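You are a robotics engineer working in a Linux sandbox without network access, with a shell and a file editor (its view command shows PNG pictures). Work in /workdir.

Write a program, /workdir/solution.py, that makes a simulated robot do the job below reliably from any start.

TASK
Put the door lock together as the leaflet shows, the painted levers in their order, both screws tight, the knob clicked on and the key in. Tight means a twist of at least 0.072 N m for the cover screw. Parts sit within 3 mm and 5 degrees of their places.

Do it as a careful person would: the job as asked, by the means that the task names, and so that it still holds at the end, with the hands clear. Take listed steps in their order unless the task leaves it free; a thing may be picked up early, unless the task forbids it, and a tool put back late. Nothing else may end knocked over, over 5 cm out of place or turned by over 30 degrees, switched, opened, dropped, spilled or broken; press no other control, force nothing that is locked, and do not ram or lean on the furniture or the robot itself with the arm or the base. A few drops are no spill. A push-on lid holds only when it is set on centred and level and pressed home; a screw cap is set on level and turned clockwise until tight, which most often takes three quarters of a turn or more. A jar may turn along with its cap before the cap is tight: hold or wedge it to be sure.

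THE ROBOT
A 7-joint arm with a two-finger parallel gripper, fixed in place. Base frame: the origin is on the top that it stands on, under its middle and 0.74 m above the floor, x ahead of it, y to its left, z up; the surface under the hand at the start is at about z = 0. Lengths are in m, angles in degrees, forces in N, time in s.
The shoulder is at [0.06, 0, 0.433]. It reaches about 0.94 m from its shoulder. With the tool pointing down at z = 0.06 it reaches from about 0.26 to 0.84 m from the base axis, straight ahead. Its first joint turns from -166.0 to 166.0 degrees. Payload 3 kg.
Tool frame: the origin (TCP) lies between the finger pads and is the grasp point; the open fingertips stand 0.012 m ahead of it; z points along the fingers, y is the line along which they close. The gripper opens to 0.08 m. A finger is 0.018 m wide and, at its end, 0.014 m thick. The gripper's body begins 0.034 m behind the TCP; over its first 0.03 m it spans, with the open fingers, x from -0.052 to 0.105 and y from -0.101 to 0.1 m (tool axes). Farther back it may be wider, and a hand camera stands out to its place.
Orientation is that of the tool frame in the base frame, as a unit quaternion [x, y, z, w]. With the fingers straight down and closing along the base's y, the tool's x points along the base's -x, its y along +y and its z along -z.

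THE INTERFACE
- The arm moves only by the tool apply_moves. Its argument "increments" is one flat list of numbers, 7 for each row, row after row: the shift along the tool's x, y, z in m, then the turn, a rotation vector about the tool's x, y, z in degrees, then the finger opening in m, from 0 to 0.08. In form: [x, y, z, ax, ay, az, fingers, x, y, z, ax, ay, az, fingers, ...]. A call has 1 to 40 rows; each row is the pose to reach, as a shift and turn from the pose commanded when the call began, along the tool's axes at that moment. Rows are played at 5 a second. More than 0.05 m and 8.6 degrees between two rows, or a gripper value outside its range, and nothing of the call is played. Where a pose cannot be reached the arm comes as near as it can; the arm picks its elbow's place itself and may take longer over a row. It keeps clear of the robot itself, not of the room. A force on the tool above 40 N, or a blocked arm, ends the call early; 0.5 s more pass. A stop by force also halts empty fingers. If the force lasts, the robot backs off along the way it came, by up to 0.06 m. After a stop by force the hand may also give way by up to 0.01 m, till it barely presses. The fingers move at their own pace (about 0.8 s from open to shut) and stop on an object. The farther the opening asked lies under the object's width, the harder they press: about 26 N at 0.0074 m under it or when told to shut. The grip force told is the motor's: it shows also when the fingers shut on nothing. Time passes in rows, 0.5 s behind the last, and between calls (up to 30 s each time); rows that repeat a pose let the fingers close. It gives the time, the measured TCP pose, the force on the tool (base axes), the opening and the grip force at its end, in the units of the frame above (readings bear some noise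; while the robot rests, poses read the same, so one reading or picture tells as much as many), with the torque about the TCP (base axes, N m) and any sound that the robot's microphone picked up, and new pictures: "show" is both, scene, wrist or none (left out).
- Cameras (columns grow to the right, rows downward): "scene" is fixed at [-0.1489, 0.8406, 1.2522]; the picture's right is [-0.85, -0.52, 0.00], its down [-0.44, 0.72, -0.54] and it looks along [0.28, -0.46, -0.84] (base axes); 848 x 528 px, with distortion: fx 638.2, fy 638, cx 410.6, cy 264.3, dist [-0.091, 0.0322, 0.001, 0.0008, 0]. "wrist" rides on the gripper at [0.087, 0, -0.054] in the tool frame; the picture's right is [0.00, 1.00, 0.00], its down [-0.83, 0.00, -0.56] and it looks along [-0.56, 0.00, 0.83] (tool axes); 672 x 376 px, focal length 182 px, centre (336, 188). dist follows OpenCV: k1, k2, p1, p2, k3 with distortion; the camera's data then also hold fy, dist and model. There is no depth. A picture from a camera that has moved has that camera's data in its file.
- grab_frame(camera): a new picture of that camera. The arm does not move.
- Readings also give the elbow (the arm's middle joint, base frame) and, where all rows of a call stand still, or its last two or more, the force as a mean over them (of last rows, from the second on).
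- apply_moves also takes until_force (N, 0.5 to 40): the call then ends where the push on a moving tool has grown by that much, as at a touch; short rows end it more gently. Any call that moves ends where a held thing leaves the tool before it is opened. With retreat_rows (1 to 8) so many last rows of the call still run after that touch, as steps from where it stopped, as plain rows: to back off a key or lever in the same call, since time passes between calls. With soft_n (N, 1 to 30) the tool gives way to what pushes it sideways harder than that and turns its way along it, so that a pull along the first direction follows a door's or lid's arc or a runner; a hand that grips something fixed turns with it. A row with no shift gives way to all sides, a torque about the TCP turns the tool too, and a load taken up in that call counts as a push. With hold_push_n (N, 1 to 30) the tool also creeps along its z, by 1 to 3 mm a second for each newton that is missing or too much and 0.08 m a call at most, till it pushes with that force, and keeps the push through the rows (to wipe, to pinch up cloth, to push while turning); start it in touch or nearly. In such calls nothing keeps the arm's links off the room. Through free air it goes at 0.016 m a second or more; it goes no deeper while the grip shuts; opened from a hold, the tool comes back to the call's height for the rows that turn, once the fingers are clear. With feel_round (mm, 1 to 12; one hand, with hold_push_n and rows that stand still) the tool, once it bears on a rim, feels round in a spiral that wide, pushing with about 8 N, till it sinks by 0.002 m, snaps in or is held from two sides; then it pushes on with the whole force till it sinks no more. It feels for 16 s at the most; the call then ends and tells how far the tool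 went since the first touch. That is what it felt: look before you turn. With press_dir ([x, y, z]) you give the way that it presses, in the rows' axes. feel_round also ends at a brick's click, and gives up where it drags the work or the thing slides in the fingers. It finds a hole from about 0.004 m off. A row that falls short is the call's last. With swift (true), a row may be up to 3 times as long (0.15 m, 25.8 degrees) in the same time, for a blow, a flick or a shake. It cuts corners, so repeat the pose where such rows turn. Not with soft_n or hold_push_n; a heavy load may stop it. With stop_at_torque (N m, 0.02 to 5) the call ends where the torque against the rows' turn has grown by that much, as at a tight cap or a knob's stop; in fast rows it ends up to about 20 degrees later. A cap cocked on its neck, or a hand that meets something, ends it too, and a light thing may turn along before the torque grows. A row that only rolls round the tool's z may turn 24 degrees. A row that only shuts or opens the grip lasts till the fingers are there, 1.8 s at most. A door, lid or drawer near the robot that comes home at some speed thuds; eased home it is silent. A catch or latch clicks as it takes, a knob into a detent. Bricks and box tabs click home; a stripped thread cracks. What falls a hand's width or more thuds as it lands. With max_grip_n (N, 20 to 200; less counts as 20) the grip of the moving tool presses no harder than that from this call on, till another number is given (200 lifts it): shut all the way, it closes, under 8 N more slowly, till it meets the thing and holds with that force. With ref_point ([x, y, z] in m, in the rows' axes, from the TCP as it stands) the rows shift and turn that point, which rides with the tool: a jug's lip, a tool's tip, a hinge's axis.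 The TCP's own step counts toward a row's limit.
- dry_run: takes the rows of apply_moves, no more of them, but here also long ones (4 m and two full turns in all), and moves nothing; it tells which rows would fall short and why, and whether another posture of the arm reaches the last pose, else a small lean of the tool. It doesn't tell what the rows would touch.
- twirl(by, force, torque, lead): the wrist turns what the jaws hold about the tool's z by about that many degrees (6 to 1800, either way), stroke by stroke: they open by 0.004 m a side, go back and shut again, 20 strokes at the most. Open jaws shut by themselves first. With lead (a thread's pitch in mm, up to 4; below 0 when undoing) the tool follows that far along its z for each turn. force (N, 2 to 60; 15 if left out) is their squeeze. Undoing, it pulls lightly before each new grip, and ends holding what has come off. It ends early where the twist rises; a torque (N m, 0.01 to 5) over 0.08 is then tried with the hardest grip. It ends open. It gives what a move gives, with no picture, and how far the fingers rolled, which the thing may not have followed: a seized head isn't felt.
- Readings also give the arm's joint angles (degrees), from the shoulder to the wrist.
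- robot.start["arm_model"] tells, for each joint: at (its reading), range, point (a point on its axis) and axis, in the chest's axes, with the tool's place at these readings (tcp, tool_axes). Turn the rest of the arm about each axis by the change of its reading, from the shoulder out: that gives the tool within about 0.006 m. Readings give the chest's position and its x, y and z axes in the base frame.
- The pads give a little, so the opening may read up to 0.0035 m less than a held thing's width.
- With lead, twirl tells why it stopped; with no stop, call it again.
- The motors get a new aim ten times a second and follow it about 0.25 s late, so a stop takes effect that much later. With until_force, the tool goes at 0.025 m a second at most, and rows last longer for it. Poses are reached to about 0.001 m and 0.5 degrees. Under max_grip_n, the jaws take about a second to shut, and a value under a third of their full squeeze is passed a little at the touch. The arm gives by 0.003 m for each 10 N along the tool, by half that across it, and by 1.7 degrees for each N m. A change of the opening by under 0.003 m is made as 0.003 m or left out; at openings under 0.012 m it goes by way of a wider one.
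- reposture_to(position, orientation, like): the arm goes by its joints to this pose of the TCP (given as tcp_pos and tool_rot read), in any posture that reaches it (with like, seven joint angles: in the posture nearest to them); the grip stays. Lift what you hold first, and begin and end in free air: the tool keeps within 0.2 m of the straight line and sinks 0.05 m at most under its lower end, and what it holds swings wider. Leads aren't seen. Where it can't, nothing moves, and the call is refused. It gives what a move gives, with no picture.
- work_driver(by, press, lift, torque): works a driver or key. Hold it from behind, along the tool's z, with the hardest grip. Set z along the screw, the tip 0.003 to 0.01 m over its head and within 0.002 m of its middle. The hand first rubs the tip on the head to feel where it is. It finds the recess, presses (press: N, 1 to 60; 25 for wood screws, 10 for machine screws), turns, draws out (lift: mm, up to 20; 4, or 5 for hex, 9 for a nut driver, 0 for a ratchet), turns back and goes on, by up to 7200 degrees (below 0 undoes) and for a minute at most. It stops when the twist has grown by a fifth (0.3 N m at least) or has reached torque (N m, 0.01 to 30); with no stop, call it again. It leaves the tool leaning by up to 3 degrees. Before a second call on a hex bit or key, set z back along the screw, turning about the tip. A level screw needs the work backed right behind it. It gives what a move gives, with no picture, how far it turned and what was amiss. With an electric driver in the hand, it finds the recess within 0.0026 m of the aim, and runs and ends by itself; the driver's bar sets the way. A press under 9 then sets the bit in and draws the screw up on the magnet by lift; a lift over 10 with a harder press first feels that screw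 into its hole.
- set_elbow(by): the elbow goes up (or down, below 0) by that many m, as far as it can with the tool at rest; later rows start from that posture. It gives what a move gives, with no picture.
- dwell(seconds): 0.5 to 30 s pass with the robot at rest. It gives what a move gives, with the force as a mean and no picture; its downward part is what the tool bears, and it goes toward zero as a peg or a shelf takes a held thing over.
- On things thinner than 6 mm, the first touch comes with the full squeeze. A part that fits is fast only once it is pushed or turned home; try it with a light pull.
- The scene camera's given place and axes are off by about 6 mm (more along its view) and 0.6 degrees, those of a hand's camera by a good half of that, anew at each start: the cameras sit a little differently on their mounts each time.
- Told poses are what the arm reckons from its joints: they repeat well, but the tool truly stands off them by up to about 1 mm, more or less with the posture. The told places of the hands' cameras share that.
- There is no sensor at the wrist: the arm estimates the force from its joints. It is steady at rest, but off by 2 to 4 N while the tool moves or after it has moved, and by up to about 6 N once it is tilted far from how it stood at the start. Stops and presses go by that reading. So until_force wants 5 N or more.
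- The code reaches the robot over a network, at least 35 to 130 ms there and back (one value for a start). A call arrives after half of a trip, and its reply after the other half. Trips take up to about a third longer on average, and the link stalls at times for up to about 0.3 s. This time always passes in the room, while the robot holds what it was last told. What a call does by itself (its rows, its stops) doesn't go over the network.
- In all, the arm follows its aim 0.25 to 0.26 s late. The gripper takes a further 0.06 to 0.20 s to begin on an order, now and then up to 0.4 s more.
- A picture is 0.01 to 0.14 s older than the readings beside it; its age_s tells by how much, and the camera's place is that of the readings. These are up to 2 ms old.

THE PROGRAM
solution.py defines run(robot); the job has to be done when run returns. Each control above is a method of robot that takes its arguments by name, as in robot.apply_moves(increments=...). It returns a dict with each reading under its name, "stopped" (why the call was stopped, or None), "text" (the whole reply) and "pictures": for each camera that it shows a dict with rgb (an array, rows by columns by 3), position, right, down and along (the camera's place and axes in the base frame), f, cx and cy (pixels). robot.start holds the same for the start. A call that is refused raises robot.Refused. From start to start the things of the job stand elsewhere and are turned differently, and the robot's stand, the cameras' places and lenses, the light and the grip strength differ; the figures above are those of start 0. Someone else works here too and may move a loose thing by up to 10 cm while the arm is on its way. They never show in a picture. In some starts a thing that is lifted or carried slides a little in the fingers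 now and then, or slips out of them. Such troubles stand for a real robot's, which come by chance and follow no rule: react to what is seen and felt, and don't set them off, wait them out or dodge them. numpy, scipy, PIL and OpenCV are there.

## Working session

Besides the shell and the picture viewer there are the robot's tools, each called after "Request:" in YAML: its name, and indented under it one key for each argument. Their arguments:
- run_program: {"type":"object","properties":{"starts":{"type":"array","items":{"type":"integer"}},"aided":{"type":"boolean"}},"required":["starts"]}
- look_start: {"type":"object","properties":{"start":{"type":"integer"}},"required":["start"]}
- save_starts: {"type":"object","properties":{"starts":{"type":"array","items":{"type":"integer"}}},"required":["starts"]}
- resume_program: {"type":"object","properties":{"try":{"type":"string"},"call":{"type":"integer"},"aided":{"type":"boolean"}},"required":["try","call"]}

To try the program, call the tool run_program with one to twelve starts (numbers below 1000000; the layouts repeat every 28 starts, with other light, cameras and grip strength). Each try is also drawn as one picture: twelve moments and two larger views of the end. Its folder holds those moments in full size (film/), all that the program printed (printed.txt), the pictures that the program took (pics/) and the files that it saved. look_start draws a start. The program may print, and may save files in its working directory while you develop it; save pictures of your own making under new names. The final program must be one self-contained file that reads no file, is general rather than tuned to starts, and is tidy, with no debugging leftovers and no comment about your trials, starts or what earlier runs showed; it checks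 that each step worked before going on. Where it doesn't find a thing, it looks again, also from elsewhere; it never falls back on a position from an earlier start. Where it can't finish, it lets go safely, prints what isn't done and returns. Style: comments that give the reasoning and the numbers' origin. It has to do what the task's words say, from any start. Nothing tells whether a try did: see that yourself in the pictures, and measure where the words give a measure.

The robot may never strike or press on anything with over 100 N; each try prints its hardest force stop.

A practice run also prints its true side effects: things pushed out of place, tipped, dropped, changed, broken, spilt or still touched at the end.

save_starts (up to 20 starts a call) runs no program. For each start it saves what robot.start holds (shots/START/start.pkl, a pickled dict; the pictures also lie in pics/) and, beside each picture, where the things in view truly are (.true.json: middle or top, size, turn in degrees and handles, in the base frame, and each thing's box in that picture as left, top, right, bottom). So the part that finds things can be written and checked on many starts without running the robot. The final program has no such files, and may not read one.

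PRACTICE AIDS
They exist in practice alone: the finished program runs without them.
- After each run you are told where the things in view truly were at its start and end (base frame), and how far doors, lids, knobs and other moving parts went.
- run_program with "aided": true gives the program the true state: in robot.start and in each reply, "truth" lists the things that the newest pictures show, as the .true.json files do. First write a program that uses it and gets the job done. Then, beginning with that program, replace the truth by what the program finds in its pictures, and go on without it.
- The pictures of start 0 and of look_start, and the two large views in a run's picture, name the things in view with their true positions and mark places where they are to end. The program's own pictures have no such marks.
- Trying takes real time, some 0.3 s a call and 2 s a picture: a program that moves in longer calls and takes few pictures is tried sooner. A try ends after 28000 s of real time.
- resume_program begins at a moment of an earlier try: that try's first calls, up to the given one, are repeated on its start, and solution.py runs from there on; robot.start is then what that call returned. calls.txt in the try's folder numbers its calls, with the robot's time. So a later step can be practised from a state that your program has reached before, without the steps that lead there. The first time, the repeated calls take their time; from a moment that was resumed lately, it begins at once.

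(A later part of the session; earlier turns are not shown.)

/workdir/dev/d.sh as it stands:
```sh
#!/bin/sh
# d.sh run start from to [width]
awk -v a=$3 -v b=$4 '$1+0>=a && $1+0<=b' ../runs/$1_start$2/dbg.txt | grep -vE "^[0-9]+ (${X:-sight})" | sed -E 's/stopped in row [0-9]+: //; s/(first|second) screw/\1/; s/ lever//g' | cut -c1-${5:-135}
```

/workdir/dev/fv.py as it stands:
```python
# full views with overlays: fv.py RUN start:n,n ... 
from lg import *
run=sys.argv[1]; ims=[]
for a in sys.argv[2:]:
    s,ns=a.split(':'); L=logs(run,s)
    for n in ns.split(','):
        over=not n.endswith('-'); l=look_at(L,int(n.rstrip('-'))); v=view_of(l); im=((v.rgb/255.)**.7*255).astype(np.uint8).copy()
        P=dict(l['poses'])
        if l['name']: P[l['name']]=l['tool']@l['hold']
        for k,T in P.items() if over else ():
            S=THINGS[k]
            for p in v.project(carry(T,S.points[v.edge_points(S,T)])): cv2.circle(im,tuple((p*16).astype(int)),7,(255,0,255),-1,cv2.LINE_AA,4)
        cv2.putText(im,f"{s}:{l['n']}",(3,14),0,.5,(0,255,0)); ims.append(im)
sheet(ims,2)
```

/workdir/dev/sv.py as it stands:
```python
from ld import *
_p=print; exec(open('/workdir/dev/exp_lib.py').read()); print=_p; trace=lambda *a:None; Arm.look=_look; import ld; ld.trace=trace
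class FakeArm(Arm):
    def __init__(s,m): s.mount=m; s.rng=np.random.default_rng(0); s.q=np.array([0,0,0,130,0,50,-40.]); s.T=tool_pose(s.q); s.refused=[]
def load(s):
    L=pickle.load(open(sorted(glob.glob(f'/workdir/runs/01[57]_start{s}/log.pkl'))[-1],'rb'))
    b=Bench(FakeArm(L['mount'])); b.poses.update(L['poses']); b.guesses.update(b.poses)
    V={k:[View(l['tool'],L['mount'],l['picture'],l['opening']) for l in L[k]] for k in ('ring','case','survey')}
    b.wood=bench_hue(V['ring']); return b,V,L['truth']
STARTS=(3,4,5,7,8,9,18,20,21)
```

View /workdir/v/a.png

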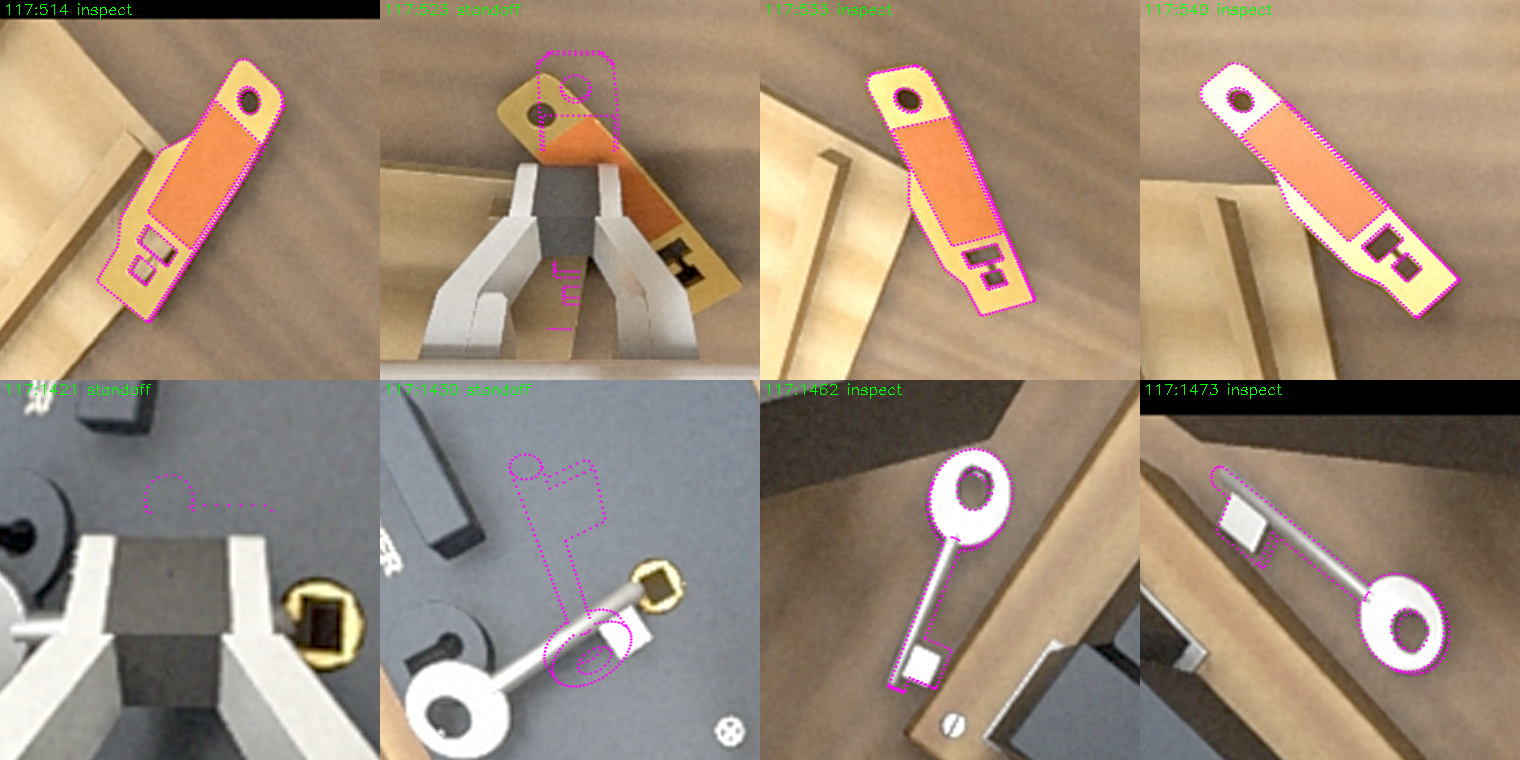

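```bash
cd /workdir/dev; X='sight|peck' ./d.sh 024 117 1335 1391 130; echo; X='sight|peck|twirl' ./d.sh 024 116 935 1521 120 | grep -v "down\|standoff"
```

```text
1335 down key [-0.2 0.2 0.4 -0.1 -0.1 0.3] 0 False
1337 shut key 4.9 4.4 38.0
1337 held key 0.6 vs [12 -9.5 -5.1 -180 -41]
1339 draw 0.0 0.62
1342 watch key 0.41 0.41 [0 0 0 0 0 0] vs [11.5 -9.2 -5.2 -180 -41]
1351 watch key 0.4 0.4 [0 0 0.1 0 0 0] vs [-11.1 11.1 -4.7 -179.7 -40.8]
1353 watch key 0.44 0.44 [0 0 0 0 0 0] vs [-10.9 10.7 -5.3 -179.8 -41]
1366 watch key 0.46 0.46 [0 0 0 0 0 -0.1] vs [-10.6 11 -4.9 -179.7 -41.9]
1379 watch key 0.46 0.46 [0 0.1 0 0 0 0.1] vs [-11.1 11.9 -6 -179.7 -41.8]

940 check keep 0.86 0.75 [-0.9 -0.6 -1 0.3 0 0.1] vs [-0.4 0.4 1.1 0.1 0.3]
940 FITTED keep t=3097 cpu=169 sim=1968 mem=313
948 inspect key 3 0.79 vs [-0.4 0 -0.6 -0.4 2.1]
948 plan key 8.57 4.4 18.4 [] True [0 1.5 63.9 11.8 -11.8 89.4]
959 shut key 4.9 4.4 28.0
959 held key 0.56 vs [-0.6 0.2 -0.6 -0.9 0.1]
961 draw 0.43 0.43
964 watch key 0.44 0.44 [0 -0.1 0.1 0 0 -0.2] vs [-0.2 0.1 0 -0.7 0.3]
969 watch key 0.58 0.58 [0 -0.2 0 0 0 -0.1] vs [-0.7 -0.1 -0.5 -0.8 -0.9]
971 watch key 0.63 0.63 [0 -0.1 0 0 0 0] vs [-0.9 -0.2 0.1 -0.7 -1]
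974 watch key 0.36 0.36 [0 0 0 0 0 0.1] vs [-0.8 0.4 -0.5 -0.3 -0.5]
980 check key 0.65 0.5 [-0.6 -0.8 -0.1 0 0 -0.3] vs [-0.2 1.2 -0.3 -0.4 -3]
980 FITTED key t=3224 cpu=173 sim=2029 mem=313
988 inspect spindle 3 0.87 vs [-0.5 0.3 0.1 7.7 0]
988 plan spindle 4.53 8.0 22.0 [] True [0 0 50 0 0 90]
1000 shut spindle 7.4 8.0 27.9
1000 held spindle 0.52 vs [0.6 -0.7 0.1 -1.1 0]
1002 draw 0.85 0.84
1005 watch spindle 0.58 0.58 [0 0 -0.1 0 0 0] vs [0.5 -0.2 1 -1.1 0]
1011 watch spindle 0.58 0.87 [0 0 1 0 6.3 0] vs [-0.8 1.6 -1.1 -0.6 6.4]
1013 watch spindle 0.7 0.7 [0 0 0 0 0 0] vs [-0.3 0.9 -0.9 -1.1 -6.9]
1026 watch spindle 0.72 0.72 [0 0 0 0 0 0] vs [-0.8 0.6 -0.5 -0.8 -6.9]
1039 watch spindle 0.71 0.71 [0 0 0 0 0 0] vs [-0.6 1.4 -0.9 -0.8 -6.5]
1052 watch spindle 0.72 0.72 [0 0 0 0 0 0] vs [-0.7 1.3 -0.8 0.1 -6.8]
1064 spindle: the spindle would not go into its seat.
1072 watch spindle 0.52 0.52 [-0.7 0.2 -0.7 0.1 -6.2 0] vs [-0.3 -1.1 0.5 0 0.9]
1073 While freeing the hand: the part slipped out of the fingers.
1088 inspect spindle 3 0.92 vs [-0.9 0.8 0.7 -0.7 -1.2]
1088 plan spindle 59.64 8.0 22.0 [] True [0.2 -11.5 9.5 94.3 96.1 -47.3]
1099 shut spindle 7.2 8.0 27.8
1099 held spindle 0.54 vs [-1.2 -0.1 0.7 -0.1 -1.2]
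1101 draw 0.0 0.05
1104 watch spindle 0.58 0.58 [0 -0.1 0 0 0 -0.2] vs [-1.4 -0.3 1.3 0.1 -1.2]
1111 watch spindle 0.46 0.82 [0 0.2 0.4 -0.2 6.3 0] vs [1.6 0.8 0.8 1.3 172.7]
1113 watch spindle 0.79 0.79 [0 0.1 0.1 0 0 0] vs [2.2 0.3 -0.2 1 172.7]
1126 watch spindle 0.7 0.7 [0 0 0.2 0 0 0] vs [1.9 0 1.2 0.5 173.6]
1139 watch spindle 0.72 0.72 [0 0 0.1 0 0 0] vs [1.7 0.6 1.3 0 173.8]
1152 watch spindle 0.72 0.72 [0 0 0 0 0 0] vs [1.3 0.7 1.1 -0.5 173.6]
1164 spindle: the spindle would not go into its seat.
1171 watch spindle 0.6 0.6 [0 0 0.1 0 0 0.1] vs [-0.3 -0.5 2.1 -0.9 6.9]
1186 inspect spindle 3 1.05 vs [-0.1 0.5 0.4 -0.4 -0.1]
1186 plan spindle 21.46 8.0 22.0 [] True [-0.7 -10.9 49.5 28.4 -30.4 82.7]
1198 shut spindle 7.2 8.0 28.6
1198 held spindle 0.71 vs [0 0.3 0.4 0.9 -0.1]
1200 draw 0.14 0.16
1203 watch spindle 0.66 0.66 [0 -0.1 0.1 0 0 -0.1] vs [-0.6 0.2 -0.4 0 -0.1]
1209 watch spindle 0.77 0.77 [0 0.3 0.2 -0.1 0 -0.3] vs [-0.8 -0.3 0.1 3.7 0.3]
1211 watch spindle 0.79 0.79 [0 0.1 0.1 0 0 0] vs [-0.5 -0.2 0.3 4.2 -0.7]
1214 watch spindle 0.4 0.4 [0 0 0 0 0 0] vs [-0.4 -0.6 0 3.2 -0.5]
1220 check spindle 0.66 0.32 [0 0.6 -0.2 -0.1 0.1 0.2] vs [-0.8 0.6 0.1 3.1 0.2]
1220 FITTED spindle t=3748 cpu=183 sim=2399 mem=313
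1230 inspect rose 3 1.21 vs [-0.6 -0.4 0.5 0 0]
1230 plan rose 19.9 40.0 54.0 [] True [-0.6 0.3 16.5 -49.2 13.2 142.9]
1240 shut rose 38.8 40.0 27.6
1240 held rose 0.67 vs [-0.8 -0.3 0.5 0 0.1]
1243 watch rose 0.67 0.67 [0 0 -0.1 0 -0.1 0] vs [-0.8 -0.8 0.5 0 0.1]
1250 watch rose 0.66 0.66 [0 0 -0.3 0 -0.1 0] vs [0.2 0.7 1.2 0 0]
1252 watch rose 0.67 0.67 [0 0 -0.1 0 -0.1 0] vs [0 0.1 1 0 0]
1255 watch rose 0.67 0.67 [0 0.1 0.4 0 0.2 0] vs [-0.4 0.9 0.7 0 0.2]
1261 check rose 0.84 0.28 [-0.1 0.5 0.1 0 -0.1 0] vs [-0.6 1.1 0.4 0 0.1]
1261 FITTED rose t=3836 cpu=186 sim=2459 mem=313
1270 inspect knob 3 0.86 vs [-0.4 0.7 1.4 0 0]
1270 plan knob 3.55 33.0 47.0 [] True [0 0 39 0 0 0]
1280 shut knob 31.9 33.0 28.5
1280 held knob 0.58 vs [-0.2 -0.5 1.4 0.1 0.1]
1283 watch knob 0.52 0.52 [0 0 0 0 -0.1 -0.1] vs [-1 0.2 72.8 0.3 0.2]
1288 watch knob 0.53 0.53 [0 0 0 0 0.1 0.2] vs [-120.7 -117.6 101.3 -40.3 0.3]
1290 watch knob 0.57 0.57 [0 0 -0.1 0 0 -0.1] vs [-119.9 -117.8 84.2 -39.8 0.3]
1293 pushed the force on the tool changed by as much as was asked; the commanded pose now lies on the row's line, as far
1299 check knob 0.54 0.39 [0.4 0.4 0.5 0 0.1 0.6] vs [0.3 -0.2 -0.1 0.5 0.1]
1299 FITTED knob t=3911 cpu=189 sim=2520 mem=313
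1313 check keep 0.68 0.48 [-1 -0.1 0.1 0 0.1 0.2] vs [-0.7 0.5 -0.1 0.1 0.1]
1313 check key 0.42 1.28 [-0.3 -2.1 1.3 0.1 0 1] vs [-0.5 -0.2 -0.2 0.8 -2.9]
1319 inspect key 3 0.93 vs [-1.1 0 -0.1 -179.8 -0.6]
1319 plan key 8.57 4.4 18.4 [] True [0 -1.5 63.9 -11.8 11.8 89.4]
1329 shut key 4.9 4.4 28.0
1329 held key 0.71 vs [-0.3 0.6 -0.1 -179.7 -0.6]
1331 draw 0.73 0.77
1334 watch key 0.66 0.66 [0 -0.1 -0.1 0 0 0] vs [-0.7 0.1 0.1 -179.8 -0.7]
1341 watch key 0.57 0.57 [0 0.1 0 0 0 0] vs [-0.1 0.4 0.3 179.8 -0.9]
1343 watch key 0.67 0.67 [0 0 -0.1 0 0 0.1] vs [0.6 0.1 0.9 179.8 -0.8]
1356 watch key 0.6 0.6 [0 -0.1 -0.1 0 0 0] vs [-0.3 -0.2 0.8 -180 0.4]
1369 watch key 0.61 0.61 [0 -0.1 0 0 0 0] vs [-0.5 0.5 0.1 -179.8 0.7]
1382 watch key 0.63 0.63 [0 0 0 0 0 0] vs [-0.7 -0.3 0.4 -179.7 0.3]
1385 watch key 0.69 0.69 [0 0 0 0 0 0] vs [-0.6 -0.1 0.4 179.8 -0.3]
1391 check key 0.48 1.62 [-1 -0.8 0 0 0 5.7] vs [13 1.5 -18.5 -178.4 -28]
1397 inspect key 3 0.78 vs [-12.1 -0.7 -3.2 1.2 -28]
1397 plan key 9.41 4.4 18.4 [] True [0 -1.5 63.9 -11.8 11.8 89.4]
1409 shut key 4.9 4.4 28.3
1409 held key 0.47 vs [-11.8 -0.9 -3.2 -1.2 -28]
1411 draw 0.92 0.95
1414 watch key 0.62 0.62 [0 0 0 0 0 0.1] vs [-11.2 -0.7 -3.1 -1.2 -28]
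1422 watch key 0.33 0.33 [0 -0.1 0 0 0 0] vs [11 0.5 -2.4 -1.1 -27.7]
1424 watch key 0.32 0.32 [0 -0.1 0 0 0 0] vs [11.1 1.1 -2.4 -1.1 -27.7]
1433 watch key 0.42 0.42 [0 0 0 0 0 0.1] vs [11.7 1 -3.5 -1 -31.6]
1439 check key 0.27 0.31 [0.3 -0.5 0 0 0.1 0] vs [77.2 44.6 58.5 -121.2 -89.9]
1445 inspect key 3 0.45 vs [80.6 47.1 47.1 -38.3 -7.2]
1445 plan key 76.84 26.37 78.0 [] None [10.4 -12.3 42.2 39 95.3 47.4]
1457 shut key 25.6 26.37 28.0
1459 slid key [0 180 0] [0.4 180.4 -1.1] False [-2 0.7 0.5]
1470 inspect key 3 0.88 vs [-0.4 0 0 4.7 -0.2]
1470 plan key 104.03 26.0 40.0 [] False [11.9 0.5 55.3 -108.3 -2.1 -141.5]
1483 shut key 26.4 26.0 28.1
1483 held key 0.55 vs [-0.6 0.8 0 7.6 -0.2]
1485 draw 0.0 0.0
1488 watch key 0.69 0.69 [0 -0.1 -0.1 0 0 -0.2] vs [-1.5 0.1 -0.1 7.8 -0.2]
1495 watch key 0.65 0.65 [0 0 0 0 0.1 -0.3] vs [-0.2 0.9 0.3 13.8 -0.3]
1506 inspect key 3 0.96 vs [-0.8 0.3 0.6 33.1 -1.1]
1506 plan key 45.22 26.0 40.0 [] True [12.8 0.4 62.1 -66.7 -1 -165.5]
1516 shut key 26.3 26.0 28.0
1516 held key 0.4 vs [-1.5 0.3 0.6 33.6 -1.1]
1518 draw 0.0 0.0
1519 Traceback (most recent call last):
```

```bash
cd /workdir/dev; X='sight|twirl|down' ./d.sh 024 117 1240 1334 120 | awk '!/peck/ || (n++%4==0)'; timeout 100 python3 lg.py 024 117:1318,1328,1342,1353 116:1391,1397,1011,1111
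```

```text
1241 peck key [0 0.8 0] [-0.1 0.9 24.3] -0.08 True vs [0.9 -0.3 0.7 179.1 0.2]
1250 watch key 0.65 0.65 [0 0 0 0 0 -0.1] vs [0.8 -0.2 0.1 179.6 0.1]
1252 peck key [0.8 -0.6 0] [-0.6 -0.5 24.4] -0.04 True vs [1 -0.8 0.7 -179.9 -0.5]
1260 peck key [1 -0.6 0] [0.9 0.1 28] -0.04 True vs [0.8 -0.2 0.3 -179.9 0.4]
1263 watch key 0.67 0.67 [0 0.1 0 0 0 0.1] vs [0.9 0.3 0.6 180 0.3]
1266 watch key 0.65 0.65 [0 0 0.1 0 0 0.1] vs [0.5 0.7 0.3 179.4 0.3]
1272 check key 0.29 2.03 [0.1 0.1 0 0 0 -7.1] vs [11.8 -10.9 -17.6 -177 -30]
1281 inspect key 3 0.78 vs [-7.6 9.7 -2 1.2 -25.3]
1281 plan key 21.49 4.4 18.4 [] True [0 0 62 0 0 90]
1288 standoff key 0.62 vs [-7.3 9.4 -2 1.3 -25.3]
1292 shut key 4.9 4.4 38.2
1292 held key 0.58 vs [-6.8 9.7 -3 -0.6 -25.3]
1294 draw 0.0 0.0
1297 watch key 0.51 0.51 [0 0 0 0 0 0] vs [-5.9 10.1 -3 -0.8 -25]
1305 watch key 0.41 0.41 [0 0 0 0 0 0] vs [7.7 -7.3 -2.5 -0.6 -27.8]
1307 watch key 0.4 0.4 [0 0.1 0 0 0 0] vs [7.6 -7.9 -2.2 0 -27.6]
1312 watch key 0.46 0.46 [0 0.1 0 0 0 0] vs [9.5 -9.3 -4.2 -0.1 -34.9]
1318 check key 0.29 1.69 [0.7 0.2 0 0 0 -5.9] vs [23.4 -19.4 12.3 -9.8 -41]
1326 inspect key 3 0.74 vs [11.4 -8.7 -5.1 -179.8 -41]
1326 plan key 10.1 4.4 18.4 [] True [0 0 62 0 0 90]
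1333 standoff key 0.58 vs [12.2 -8.5 -5.1 -178.9 -41]
```

View /workdir/v/a.png

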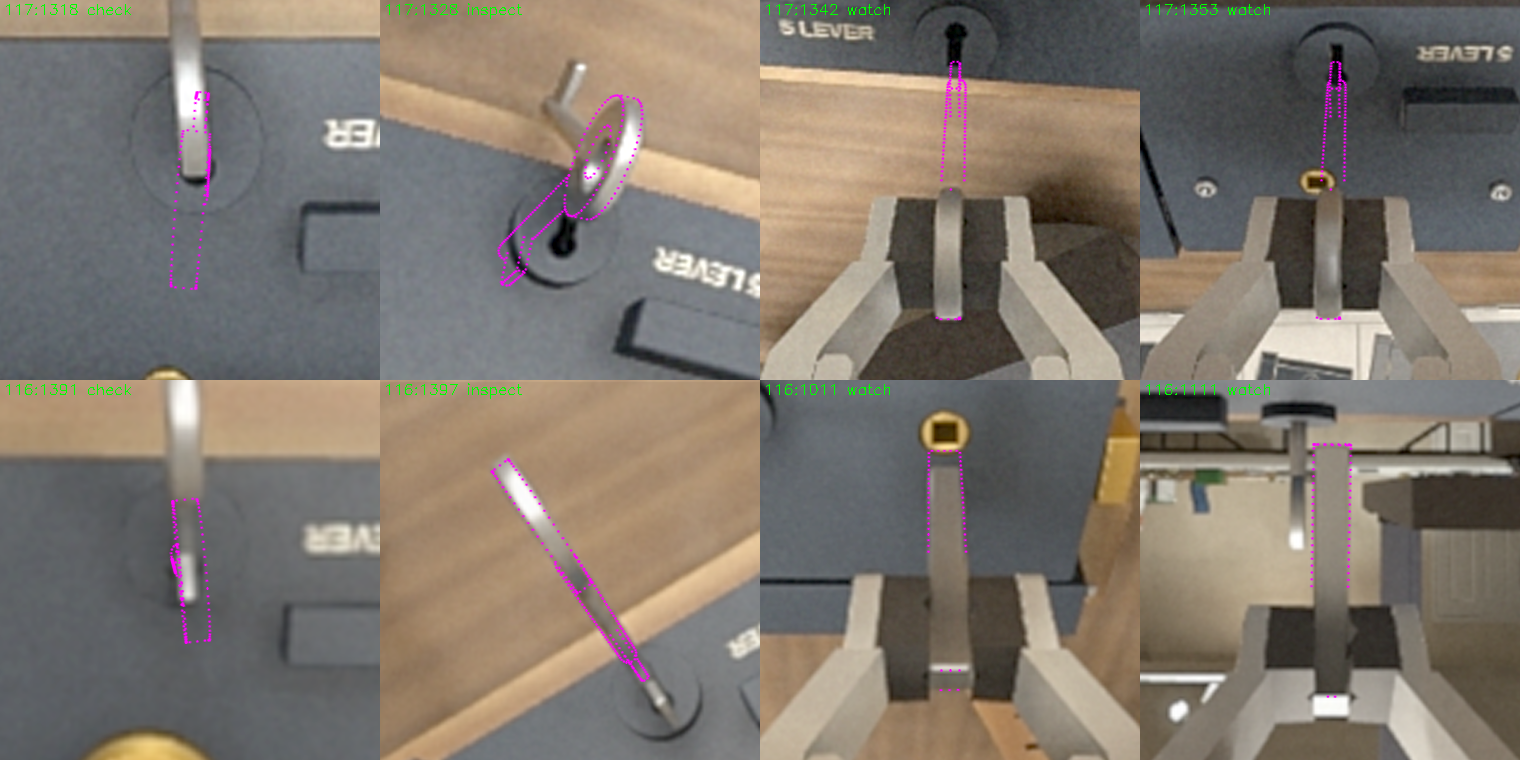

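```bash
cd /workdir/dev; X='sight|twirl' ./d.sh 024 120 845 903 120; X='sight|twirl|down|standoff' ./d.sh 024 120 1045 1170 120 | awk '!/peck/ || (n++%4==0)'; echo; X='sight|twirl|down|standoff|peck|held' ./d.sh 024 115 925 1471 110; grep -A14 "^1472 GAVE" ../runs/024_start115/dbg.txt | tail -6;  grep -A24 "^1003 GAVE" ../runs/024_start118/dbg.txt | grep -v "^[0-9]"| tail -7
```

```text
858 inspect keep 3 1.2 vs [0.5 0.5 0.3 -0.3 0]
858 plan keep 37.08 28.18 38.18 [] None [0 -39.2 21.1 -8.1 -11.9 102.6]
866 standoff keep 0.03 vs [-44.5 49.4 0.3 2.8 0]
866 keep: the keep is no longer where it was.
878 inspect keep 3 1.19 vs [0.1 1.3 0.2 0 0]
878 plan keep 69.86 27.38 78.0 [] None [-22.5 -50.5 22.5 40.3 7.1 -138.5]
886 standoff keep 0.74 vs [-0.3 1.2 0.2 0.3 0]
888 down keep [1.1 -0.8 0.7 -0.1 -0.1 0.1] 0 False
891 shut keep 0.0 27.38 31.5
892 keep: the fingers did not shut on the keep.
903 inspect keep 3 1.26 vs [0.3 1.4 0.1 -0.2 0]
903 keep: the hand cannot get at the keep.
1045 inspect knob 3 0.93 vs []
1045 plan knob 1.8 33.0 47.0 [] True [0 0 39 0 0 0]
1054 shut knob 31.5 33.0 40.8
1054 held knob 0.39 vs []
1057 watch knob 0.42 0.42 [0 0 0 0 0 0.1] vs []
1063 watch knob 0.41 0.41 [0 -0.1 0.1 0 -0.1 -0.2] vs []
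1065 watch knob 0.46 0.46 [0 0 0 0 0.1 0] vs []
1067 peck knob [0 0 0] [1.2 0.9 24.5] -0.06 True vs []
1075 peck knob [-0.8 -0.2 0] [-1 -0.7 25] -0.06 True vs []
1078 watch knob 0.47 0.47 [0 0 0 0 0 0] vs []
1086 peck knob [0.6 -0.2 0] [0.9 -0.1 25.4] -0.07 True vs []
1091 watch knob 0.49 0.49 [0 0 0 0 0 0] vs []
1097 peck knob [-1.6 0.2 0] [-2.3 -0.3 25.3] -0.08 True vs []
1104 watch knob 0.46 0.46 [0 0 0 0 0 0] vs []
1108 peck knob [-1.6 0.2 0] [-1.6 0.5 25] -0.09 True vs []
1116 knob: the knob would not go into its seat.
1120 watch knob 0.47 0.47 [0 0.2 0.1 0 -0.1 -0.1] vs []
1135 inspect knob 3 0.92 vs []
1135 plan knob 1.06 33.0 47.0 [] True [0 0 39 0 0 0]
1147 shut knob 31.8 33.0 41.0
1147 held knob 0.53 vs []
1150 watch knob 0.48 0.48 [0 -0.1 -0.2 0 0.1 0.1] vs []
1154 watch knob 0.49 0.49 [0 0.1 0.1 0 -0.2 0] vs []
1156 watch knob 0.5 0.5 [0 0 0.1 0 0.1 0] vs []
1158 peck knob [0 0 0] [0.9 0.8 3.2] 0.0 True vs []
1159 pushed the force on the tool changed by as much as was asked; the commanded pose now lies on the row's line, as far
1165 check knob 0.51 0.44 [-0.5 0.3 0.7 -0.1 0.1 0.1] vs []
1165 FITTED knob t=3727 cpu=163 sim=2295 mem=247

933 inspect first 3 0.04 vs [-79.5 61.9 -0.3 0 0]
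951 inspect first 3 0.87 vs [-321.6 -407.7 5.6 0 -78]
957 inspect second 3 0.66 vs [-0.5 -0.3 2 0 25.1]
957 plan second 1.18 8.6 22.6 [] False [0 0 22.5 0 0 -180]
967 shut second 7.7 8.6 41.9
970 watch second 0.53 0.53 [0 0 0 0 0 0] vs [-0.2 -1 1.5 0 24.1]
977 watch second 0.64 0.64 [0 0 0 0 0 0] vs [-1.4 2.3 1.4 0 -24.6]
990 inspect first 3 0.06 vs [105.6 11.3 4.7 0 -78]
1007 inspect first 3 0.53 vs [242.9 -29.2 6.1 0 -63.7]
1100 inspect first 3 0.44 vs [281.4 -29.4 16.3 0 -78]
1197 inspect first 3 0.47 vs [-226.7 -45.4 26.8 0 6.6]
1197 first: the first screw was not found.
1204 inspect first 3 0.54 vs [-152.1 -39.1 27.7 0 97.3]
1231 inspect first 5 0.49 vs [-226.5 -50.1 25 0 12.5]
1323 inspect first 3 0.75 vs [0 1.8 -0.2 0 0.2]
1323 plan first 41.52 16.43 26.43 [] None [9.3 5 11.3 68.3 50.9 82]
1333 shut first 15.2 16.43 41.8
1335 slid first [-90 -130 0] [-89.8 -129 0.8] False [1.1 0.3 1.8]
1352 inspect first 3 0.73 vs [-0.2 1.2 -0.3 0 3.4]
1352 plan first 92.9 16.0 30.0 [] False [12.3 4.7 9.8 -54.2 74.2 -83.2]
1363 shut first 14.5 16.0 42.2
1366 watch first 0.86 0.86 [0 0 0.2 0 0 0] vs [-1.7 1.6 0 0 -1.5]
1369 first: the part slipped out of the fingers.
1370 GAVE UP first no way on with the first screw
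1371 FITTED first t=3520 cpu=259 sim=2295 mem=400
1377 inspect second 3 0.73 vs [-0.1 -0.1 0.9 0 -0.4]
1377 plan second 16.56 8.6 22.6 [] True [-10.4 0.1 19.4 -0.2 -25.6 -0.4]
1387 shut second 7.7 8.6 42.4
1390 watch second 0.55 0.55 [0 0 0 0 0 0] vs [67.9 -208.2 96.6 0 -0.3]
1390 second: the second screw cannot be set down as it is held.
1396 watch second 0.64 0.64 [0 0 0.1 0 0 0] vs [75.1 -198.6 29.8 0 -78]
1409 inspect second 3 0.99 vs [-0.2 -0.5 -0.2 0 0]
1409 plan second 1.89 8.6 22.6 [] True [0 0 22.5 0 0 30]
1418 shut second 7.7 8.6 41.5
1421 watch second 0.74 0.74 [0 0 0 0 0 0] vs [0.9 0.3 -0.6 0 -1]
1429 watch second 0.68 0.68 [0 0 0 0 0 0] vs [-0.9 -0.2 0.3 0 -0.8]
1431 watch second 0.75 0.75 [0 0 0 0 0 0] vs [341.5 191.3 55.8 0 -77.8]
1444 watch second 0.73 0.73 [0 0 0 0 0 0] vs [342.1 193.2 55.6 0 -77.8]
1447 watch second 0.6 0.6 [0 0 0 0 0 0] vs [-0.6 -0.5 0.3 0 0.3]
1453 check second 0.68 0.24 [0.4 0.3 0.1 0 0 0] vs [342.9 191.6 45 0 -78]
1453 FITTED second t=3690 cpu=265 sim=2409 mem=400
1459 straddle first [-0.3 -0.8 -2.4] 59.7 True
    ~~~~~~~~~~~~~~~^^^^^^^^
  File "solution.py", line 2436, in look_again
    seated = bench.poses[name]
             ~~~~~~~~~~~^^^^^^
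KeyError: 'first screw'

  File "solution.py", line 863, in play
    self.note(self.robot.apply_moves(increments=rows.ravel().tolist(), **options))
              ~~~~~~~~~~~~~~~~~~~~~~^^^^^^^^^^^^^^^^^^^^^^^^^^^^^^^^^^^^^^^^^^^^^
  File "solution.py", line 2504, in f
    try: r=getattr(s.r,name)(**k)
           ~~~~~~~~~~~~~~~~~^^^^^
```

```bash
cd /workdir/dev; grep -h REFUSED ../runs/024_*/trace.txt | grep -v reposture | cut -c1-330; grep -A24 "^1003 GAVE" ../runs/024_start118/dbg.txt | grep "solution.py" | tail -5; X='sight|twirl|down|standoff|held' ./d.sh 024 112 415 440 150; grep -E "^43[0-5] " ../runs/024_start112/trace.txt | cut -c1-200; for s in 112 114 116; do grep -E "(check|inspect) (spring|latch)" ../runs/024_start$s/dbg.txt | cut -c1-110; done; timeout 100 python3 fv.py 024 120:878,891 115:1323- 112:434
```

```text
REFUSED apply_moves {'increments': (3, [1.3, -0.6, 0.0, 0.0, -12.7, 0.9, 0.0])} row 2 steps farther than a row can; nothing moved
  File "solution.py", line 2327, in set_down
  File "solution.py", line 2202, in insert
  File "solution.py", line 2137, in peck
  File "solution.py", line 863, in play
  File "solution.py", line 2504, in f
421 shut snib 27.2 28.0 34.4
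424 watch snib 0.57 0.57 [0 0 0.1 0 -0.1 0.1] vs [-1 0.2 0.5 -0.1 0.3]
428 watch snib 0.7 0.7 [0 0 -0.1 0 0 -0.1] vs [0 -1.1 0.3 0 0.3]
430 watch snib 0.69 0.69 [0 0 -0.4 0 0 0] vs [0.1 -0.9 0 -0.1 -0.6]
432 peck snib [0 0 0] [0.8 0.3 0.9] 0.0 True vs [0.6 0 0.2 -0.1 0.2]
433 watch snib 0.64 0.64 [0 0 -0.1 0 0.1 0] vs [0.2 -0.6 0.3 -0.1 0.3]
435 snib: the hand did not arrive (the force on the tool passed its limit at 40 N (the readings are from after the stop); the commanded pose is now th
430 2.5s apply_moves {'increments': (1, [0.0, 0.0, 0.0, 0.0, 0.0, -0.0, 0.0]), 'show': 'wrist'} -> t=732.8 p=[0.3897, 0.1537, 0.0696] F=[-1.0, 1.9, 0.0] w=0.0272 q=[5, 32, 6, 147, -73, 4, -96]  
431 1.6s apply_moves {'increments': (3, [-0.4, 0.4, 0.0, 0.4, 0.2, 0.1, 0.0])} -> t=734.2 p=[0.3887, 0.153, 0.0692] F=[-0.6, 1.9, -1.4] w=0.0272 q=[6, 32, 5, 147, -75, 3, -95]  
432 7.0s apply_moves {'increments': (18, [-0.2, 0.0, 26.1, -0.0, -0.0, -0.0, 0.0]), 'until_force': 6} -> t=738.5 p=[0.3896, 0.1531, 0.0457] F=[-0.7, -1.0, -0.2] w=0.0272 q=[11, 37, 0, 143, -83, 0, -86
433 2.5s apply_moves {'increments': (1, [0.0, 0.0, -0.0, -0.0, 0.0, 0.0, 0.0]), 'show': 'wrist'} -> t=739.3 p=[0.3896, 0.153, 0.0457] F=[-0.7, -1.0, -0.3] w=0.0272 q=[11, 37, 0, 143, -83, 0, -86]  
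434 1.7s apply_moves {'increments': (3, [0.0, 0.0, -0.0, 0.0, 0.0, -0.0, 30.7])} -> t=740.7 p=[0.3896, 0.153, 0.0457] F=[-0.7, -0.9, 0.1] w=0.0311 q=[11, 37, 0, 143, -83, 0, -86]  
435 1.0s apply_moves {'increments': (5, [0.2, -0.2, -35.0, 0.0, 0.0, -0.0, 30.7])} -> t=741.7 p=[0.3892, 0.1522, 0.0494] F=[-1.7, -1.0, 0.9] w=0.0311 q=[10, 36, 0, 144, -82, 0, -87] stopped in row 2: 
452 inspect spring 3 0.89 vs [0.2 -0.8 -0.3 0.2 0]
483 check spring 0.6 0.14 [-0.1 -0.5 -0.1 0 0 0.4] vs [0.5 -0.4 -0.7 0.2 0]
490 inspect latch bolt 3 1.04 vs [1 0.4 -0.7 -0.7 0]
522 check latch bolt 0.75 0.31 [0.5 -0.3 0.2 0 0 0.1] vs [-1.2 -2 -0.2 0 0]
531 check spring 0.71 1.83 [3.6 -1.4 0 0 0 0.3] vs [-1 -4.6 -0.6 0.1 0]
537 inspect spring 3 0.79 vs [-3 0.9 -4.5 7.6 0]
548 inspect spring 3 0.83 vs [-0.3 3.2 -2.4 -0.2 0]
555 inspect spring 3 0.82 vs [-0.5 -0.6 0 -1.4 0]
555 check latch bolt 0.71 0.6 [1 -0.4 0.4 -0.1 0.2 0.2] vs [-1.4 -2 -0.3 0 0.2]
283 inspect latch bolt 3 1.1 vs [-0.3 0.1 0.4 -0.2 0.4]
521 inspect spring 3 0.9 vs [1 -0.2 0 0.6 0]
553 check spring 0.51 0.14 [-0.3 0.2 0 0 0 -0.4] vs [1.9 -0.8 -0.3 -0.6 0]
560 inspect latch bolt 3 1.14 vs [0.1 0.1 -0.2 0.2 0]
590 check latch bolt 0.77 0.33 [0.6 0.4 0.1 0 -0.1 0.3] vs [0.2 -0.4 0 0.3 0.1]
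602 check spring 0.55 2.37 [4.7 -0.2 -0.4 0 -0.1 -1] vs [0.9 -5.8 -0.8 -1 0]
612 inspect spring 3 0.78 vs [3.1 -5.2 -3.6 2.5 0]
621 inspect spring 3 0.77 vs [-0.1 2.6 -0.3 1.6 0]
621 check latch bolt 0.82 0.48 [0.8 0.6 0.1 0.2 -0.2 0.4] vs [0.5 -0.8 -0.4 0.4 0.3]
451 inspect spring 3 0.91 vs [-1.9 -0.3 -1.5 -3.2 0]
482 check spring 0.57 0.15 [0 -0.6 0 0 0 0.1] vs [-0.5 -0.4 0.1 0.1 0]
488 inspect latch bolt 3 0.99 vs [-1.4 0.8 1.6 0.3 -0.1]
511 inspect latch bolt 3 1.03 vs [-1 -0.8 0.7 -0.3 -0.7]
544 inspect latch bolt 3 1.09 vs [-0.1 0.5 -0.1 -0.4 0]
571 check latch bolt 0.81 0.53 [-1.1 0.1 0.1 -0.1 0.2 -0.2] vs [-0.2 -1.4 0.3 -0.2 0.2]
577 check spring 0.59 2.03 [4 -0.4 -0.6 0 0 0.3] vs [-0.2 -5 -0.4 0.3 0]
583 inspect spring 3 0.72 vs [-0.4 2.2 -2.2 -1.3 0]
583 check latch bolt 0.65 0.71 [-1.4 0.1 -0.1 -0.2 -0.3 0] vs [-0.9 -0.4 0 0 0.3]
```

View /workdir/v/a.png

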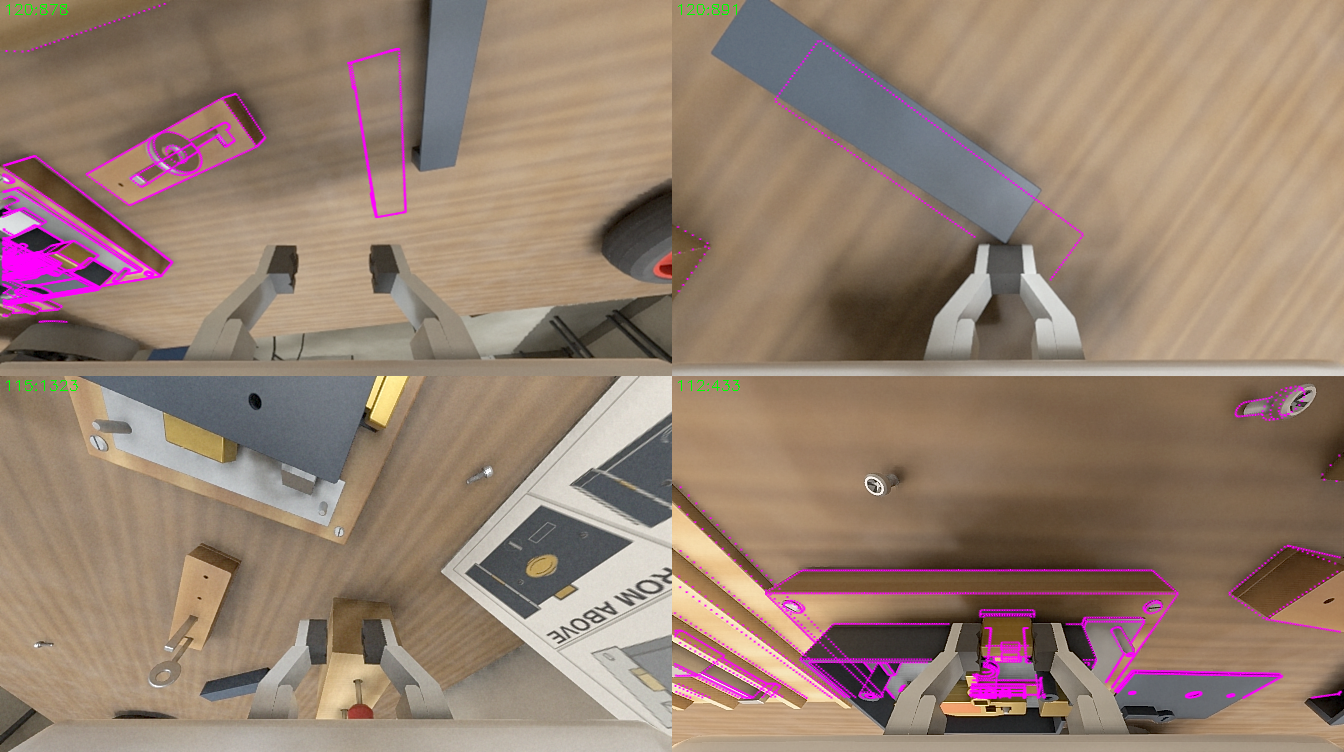

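```bash
cd /workdir/dev; cp -r ../src ../src_bak4; grep -h "passed its limit" ../runs/024_*/trace.txt | sed -E 's/stopped in.*//; s/apply_moves//' | cut -c1-210; X='sight|peck|down|standoff' ./d.sh 024 116 486 545 120; sed -n '/^def between/,/^def block/p;/^def gap/,$p' ../src/a_geometry.py; sed -n '/^class Shape/,/^class Thing/p' ../src/c_shapes.py
```

```text
435 1.0s  {'increments': (5, [0.2, -0.2, -35.0, 0.0, 0.0, -0.0, 30.7])} -> t=741.7 p=[0.3892, 0.1522, 0.0494] F=[-1.7, -1.0, 0.9] w=0.0311 q=[10, 36, 0, 144, -82, 0, -87] 
1454 1.6s  {'increments': (6, [-1.8, 0.1, 7.8, -0.0, 0.0, -0.0, 78.0]), 'until_force': 6} -> t=2752.8 p=[0.208, 0.2366, 0.0144] F=[-2.2, 1.5, 1.3] w=0.0775 q=[53, 39, 2, 146, -134, 20, 13] 
1857 1.4s  {'increments': (12, [0.0, 0.0, 17.7, 0.0, 0.0, 0.0, 0.0]), 'until_force': 6} -> t=2775.1 p=[0.3862, 0.3524, 0.0573] F=[0.8, -1.3, -3.0] w=0.0273 q=[46, 38, 1, 135, 0, 8, -134] 
417 2.5s  {'increments': (6, [0.0, 0.0, 0.0, 0.0, 0.0, -0.0, 0.0]), 'max_grip_n': 60} -> t=724.6 p=[0.0422, 0.3134, 0.0274] F=[-1.2, 0.6, 0.9] w=0.0305 q=[56, 42, 18, 144, -110, 13, -132] 
552 1.9s  {'increments': (6, [-0.0, 0.1, 8.1, -0.0, -0.0, -0.1, 40.3]), 'until_force': 6} -> t=880.6 p=[0.5427, 0.2296, 0.0125] F=[0.2, -0.2, -0.4] w=0.04 q=[25, 48, 0, 120, 0, 11, 26] 
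1400 1.1s  {'increments': (6, [0.0, -0.0, 0.0, 0.0, 0.0, -0.0, 0.0]), 'max_grip_n': 60} -> t=2058.0 p=[0.6685, 0.4015, 0.0125] F=[0.1, 0.0, -1.5] w=0.0308 q=[29, 72, 7, 67, -10, 42, -52] 
1730 1.3s  {'increments': (4, [-0.1, 0.1, 5.9, 0.0, -0.0, 0.0, 42.2]), 'until_force': 6} -> t=2532.9 p=[0.4067, 0.2986, 0.0412] F=[1.2, 0.3, -2.2] w=0.0421 q=[41, 39, 0, 137, 0, 4, 42] 
488 inspect latch bolt 3 0.99 vs [-1.4 0.8 1.6 0.3 -0.1]
488 plan latch bolt 50.29 37.6 51.6 [] False [32.4 -17.2 9.2 28.4 -26.8 91.6]
499 shut latch bolt 0.0 37.6 21.8
500 latch bolt: the fingers did not shut on the latch bolt.
511 inspect latch bolt 3 1.03 vs [-1 -0.8 0.7 -0.3 -0.7]
511 plan latch bolt 54.04 37.6 51.6 [] False [32.8 -17.7 7.3 37.1 -33.1 91]
521 shut latch bolt 36.2 37.6 27.8
521 held latch bolt 0.53 vs [0.5 1.4 -1.3 -0.5 -0.7]
524 watch latch bolt 0.52 0.52 [0 0 0 0 0.1 0] vs [0.8 1 -0.6 -0.4 -0.6]
531 watch latch bolt 0.56 0.56 [0 0 0 0 0.1 -0.2] vs [-0.7 2 0.7 -2.7 -1.1]
544 inspect latch bolt 3 1.09 vs [-0.1 0.5 -0.1 -0.4 0]
544 plan latch bolt 3.07 8.0 22.0 [] True [2.8 2 17 0 0 180]
def between(A, B, fractions):
    """Poses on the straight way from A to B."""
    f = np.asarray(fractions, float)[:, None]
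    D = inv(A) @ B
    return A @ pose(f * D[:3, 3], turn(f * turn_of(D)))


def along(corners, step):
    """Poses at most a step apart on the straight ways from corner to corner."""
    legs = [between(A, B, np.linspace(0, 1, int(length((B - A)[:3, 3]) / step) + 2)[1:])
            for A, B in zip(corners, corners[1:])]
    return np.concatenate([[corners[0]], *legs])


def grid(*axes):
    """Every combination of the given values, one per row."""
    return np.stack(np.meshgrid(*axes, indexing='ij'), -1).reshape(-1, len(axes)).astype(float)


def nudge(motion):
    """Small motion(s), in mm and degrees, as pose(s)."""
    return pose(motion[..., :3] * MM, turn(motion[..., 3:]))


Block = namedtuple('Block', 'T half round bounds')


def block(T, low, high, round_=False):
def gap(points, radii, blocks, horizon=0.04):
    """Least distance (up to the horizon) between spheres (... x n x 3) and blocks; negative where they overlap."""
    best = np.full(points.shape[:-2], horizon)
    if not points.size:
        return best
    flat = np.ascontiguousarray(points.reshape(-1, 3).T, np.float32)
    for T, half, round_, _ in nearby(blocks, flat.T, horizon + np.max(radii)):
        R = T[:3, :3].T.astype(np.float32)
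        d = np.abs(R @ flat - (R @ T[:3, 3:]).astype(np.float32))
        if round_:
            d[0], d[1] = np.sqrt(d[0] * d[0] + d[1] * d[1]), -1
        d -= half[:, None].astype(np.float32)
        outside = np.maximum(d, 0)
        d = np.sqrt((outside * outside).sum(0)) + np.minimum(d.max(0), 0)
        best = np.minimum(best, (d.reshape(points.shape[:-1]) - radii).min(-1))
    return best


def shadowed(eye, points, blocks):
    """Which points (n x 3) the blocks hide from an eye."""
    hidden = np.zeros(len(points), bool)
    for T, half, *_ in nearby(blocks, np.r_[points, [eye]], 0):
        origin, rays = (eye - T[:3, 3]) @ T[:3, :3], T[:3, :3].T @ (points - eye).T + 1e-12
        a, b = (-half - origin)[:, None] / rays, (half - origin)[:, None] / rays
        hidden |= np.maximum(np.minimum(a, b).max(0), 0) < np.minimum(np.maximum(a, b).min(0), 1)
    return hidden
class Shape:
    """Solids prepared for matching with pictures: points along their edges, and what hides them."""

    def __init__(self, solids, spacing=1.5):
        triangles, normals, edges, self.boxes = [], [], {}, []
        for number, solid in enumerate(solids):
            for face in solid:
                normal = unit(np.cross(face[0], np.roll(face[0], -1, 0)).sum(0))
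                for loop in face:
                    if len(solid) > 1:
                        triangles += [loop[[0, i, i + 1]] for i in range(1, len(loop) - 1)]
                        normals += [normal] * (len(loop) - 2)
                    corners = list(map(tuple, loop))
                    for a, b in zip(corners, corners[1:] + corners[:1]):
                        edges.setdefault((number, frozenset((a, b))), [a, b, normal, normal])[3] = normal
            if len(solid) > 1:
                self.boxes.append(enclosure(np.concatenate([face[0] for face in solid])))
        self.triangles, self.normals = np.array(triangles) * MM, np.array(normals)
        self.corners = np.unique(self.triangles.reshape(-1, 3), axis=0)
        self.low, self.high = self.corners.min(0), self.corners.max(0)
        self.middle = (self.low + self.high) / 2
        self.radius = length(self.corners - self.middle).max()

        self.edges = np.array(list(edges.values()))
        a, b, left, right = self.edges.transpose(1, 0, 2)
        count = np.maximum(np.round(length(b - a) / spacing), 1).astype(int)
        edge = np.repeat(np.arange(len(a)), count)
        share = np.concatenate([(np.arange(n) + 0.5) / n for n in count])
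        points = (a[edge] + share[:, None] * (b - a)[edge]) * MM
        left, right = left[edge], right[edge]
        sharp = ((left * right).sum(1) < np.cos(np.radians(33))) | (left == right).all(1)
        # Where two solids meet flush, or one lies in the other, no edge shows.
        over_left, over_right, over_both = (self.holds(points + 0.2 * MM * d)
                                            for d in (left - right, right - left, left + right))
        keep = ~(over_left & over_right) & ((over_left | over_right) == over_both) | (left == right).all(1)
        keep = np.where(sharp, keep, ~over_both)
        self.edge, self.share = edge[keep], share[keep]
        self.points, self.left, self.right, self.sharp = points[keep], left[keep], right[keep], sharp[keep]
        self.steps = ((b - a) / count[:, None])[self.edge] * MM

    def crossings(self, eye, points, side=1, short=0.0):
        """How often the sight line to each point enters the solids (side -1: leaves them)."""
        height = ((eye - self.triangles[:, 0]) * self.normals).sum(1)
        facing = side * height > 0
        a, b, c = (self.triangles[facing] - eye).transpose(1, 0, 2)
        rays = points - eye
        signs = [rays @ np.cross(p, q).T < 0 for p, q in ((a, b), (b, c), (c, a))]
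        passed = side * (rays @ self.normals[facing].T + height[facing]) < -short
        through = passed & (signs[0] == signs[1]) & (signs[0] == signs[2])
        # The triangles of a hole run the other way round and cancel those of its face.
        return side * (2 * (through & signs[0]).sum(1) - through.sum(1))

    def holds(self, points):
        far = np.array([0.31, 0.47, 0.83])
        return self.crossings(far, points) > self.crossings(far, points, -1)

    def hides(self, eye, points):
        return self.crossings(eye, points, short=0.15 * MM) > 0

    def visible(self, eye):
        """Indices of the edge points that show from an eye (in the shape's frame)."""
        rays = eye - self.points
        left, right = (rays * self.left).sum(1) > 0, (rays * self.right).sum(1) > 0
        shown = np.flatnonzero(np.where(self.sharp, left | right, left != right))
        return shown[~self.hides(eye, self.points[shown])]

    def blocks(self, T):
        return [block(T @ frame, *bounds) for frame, *bounds in self.boxes]


SIDES = np.r_[np.eye(3), -np.eye(3)]


class Thing(Shape):
```

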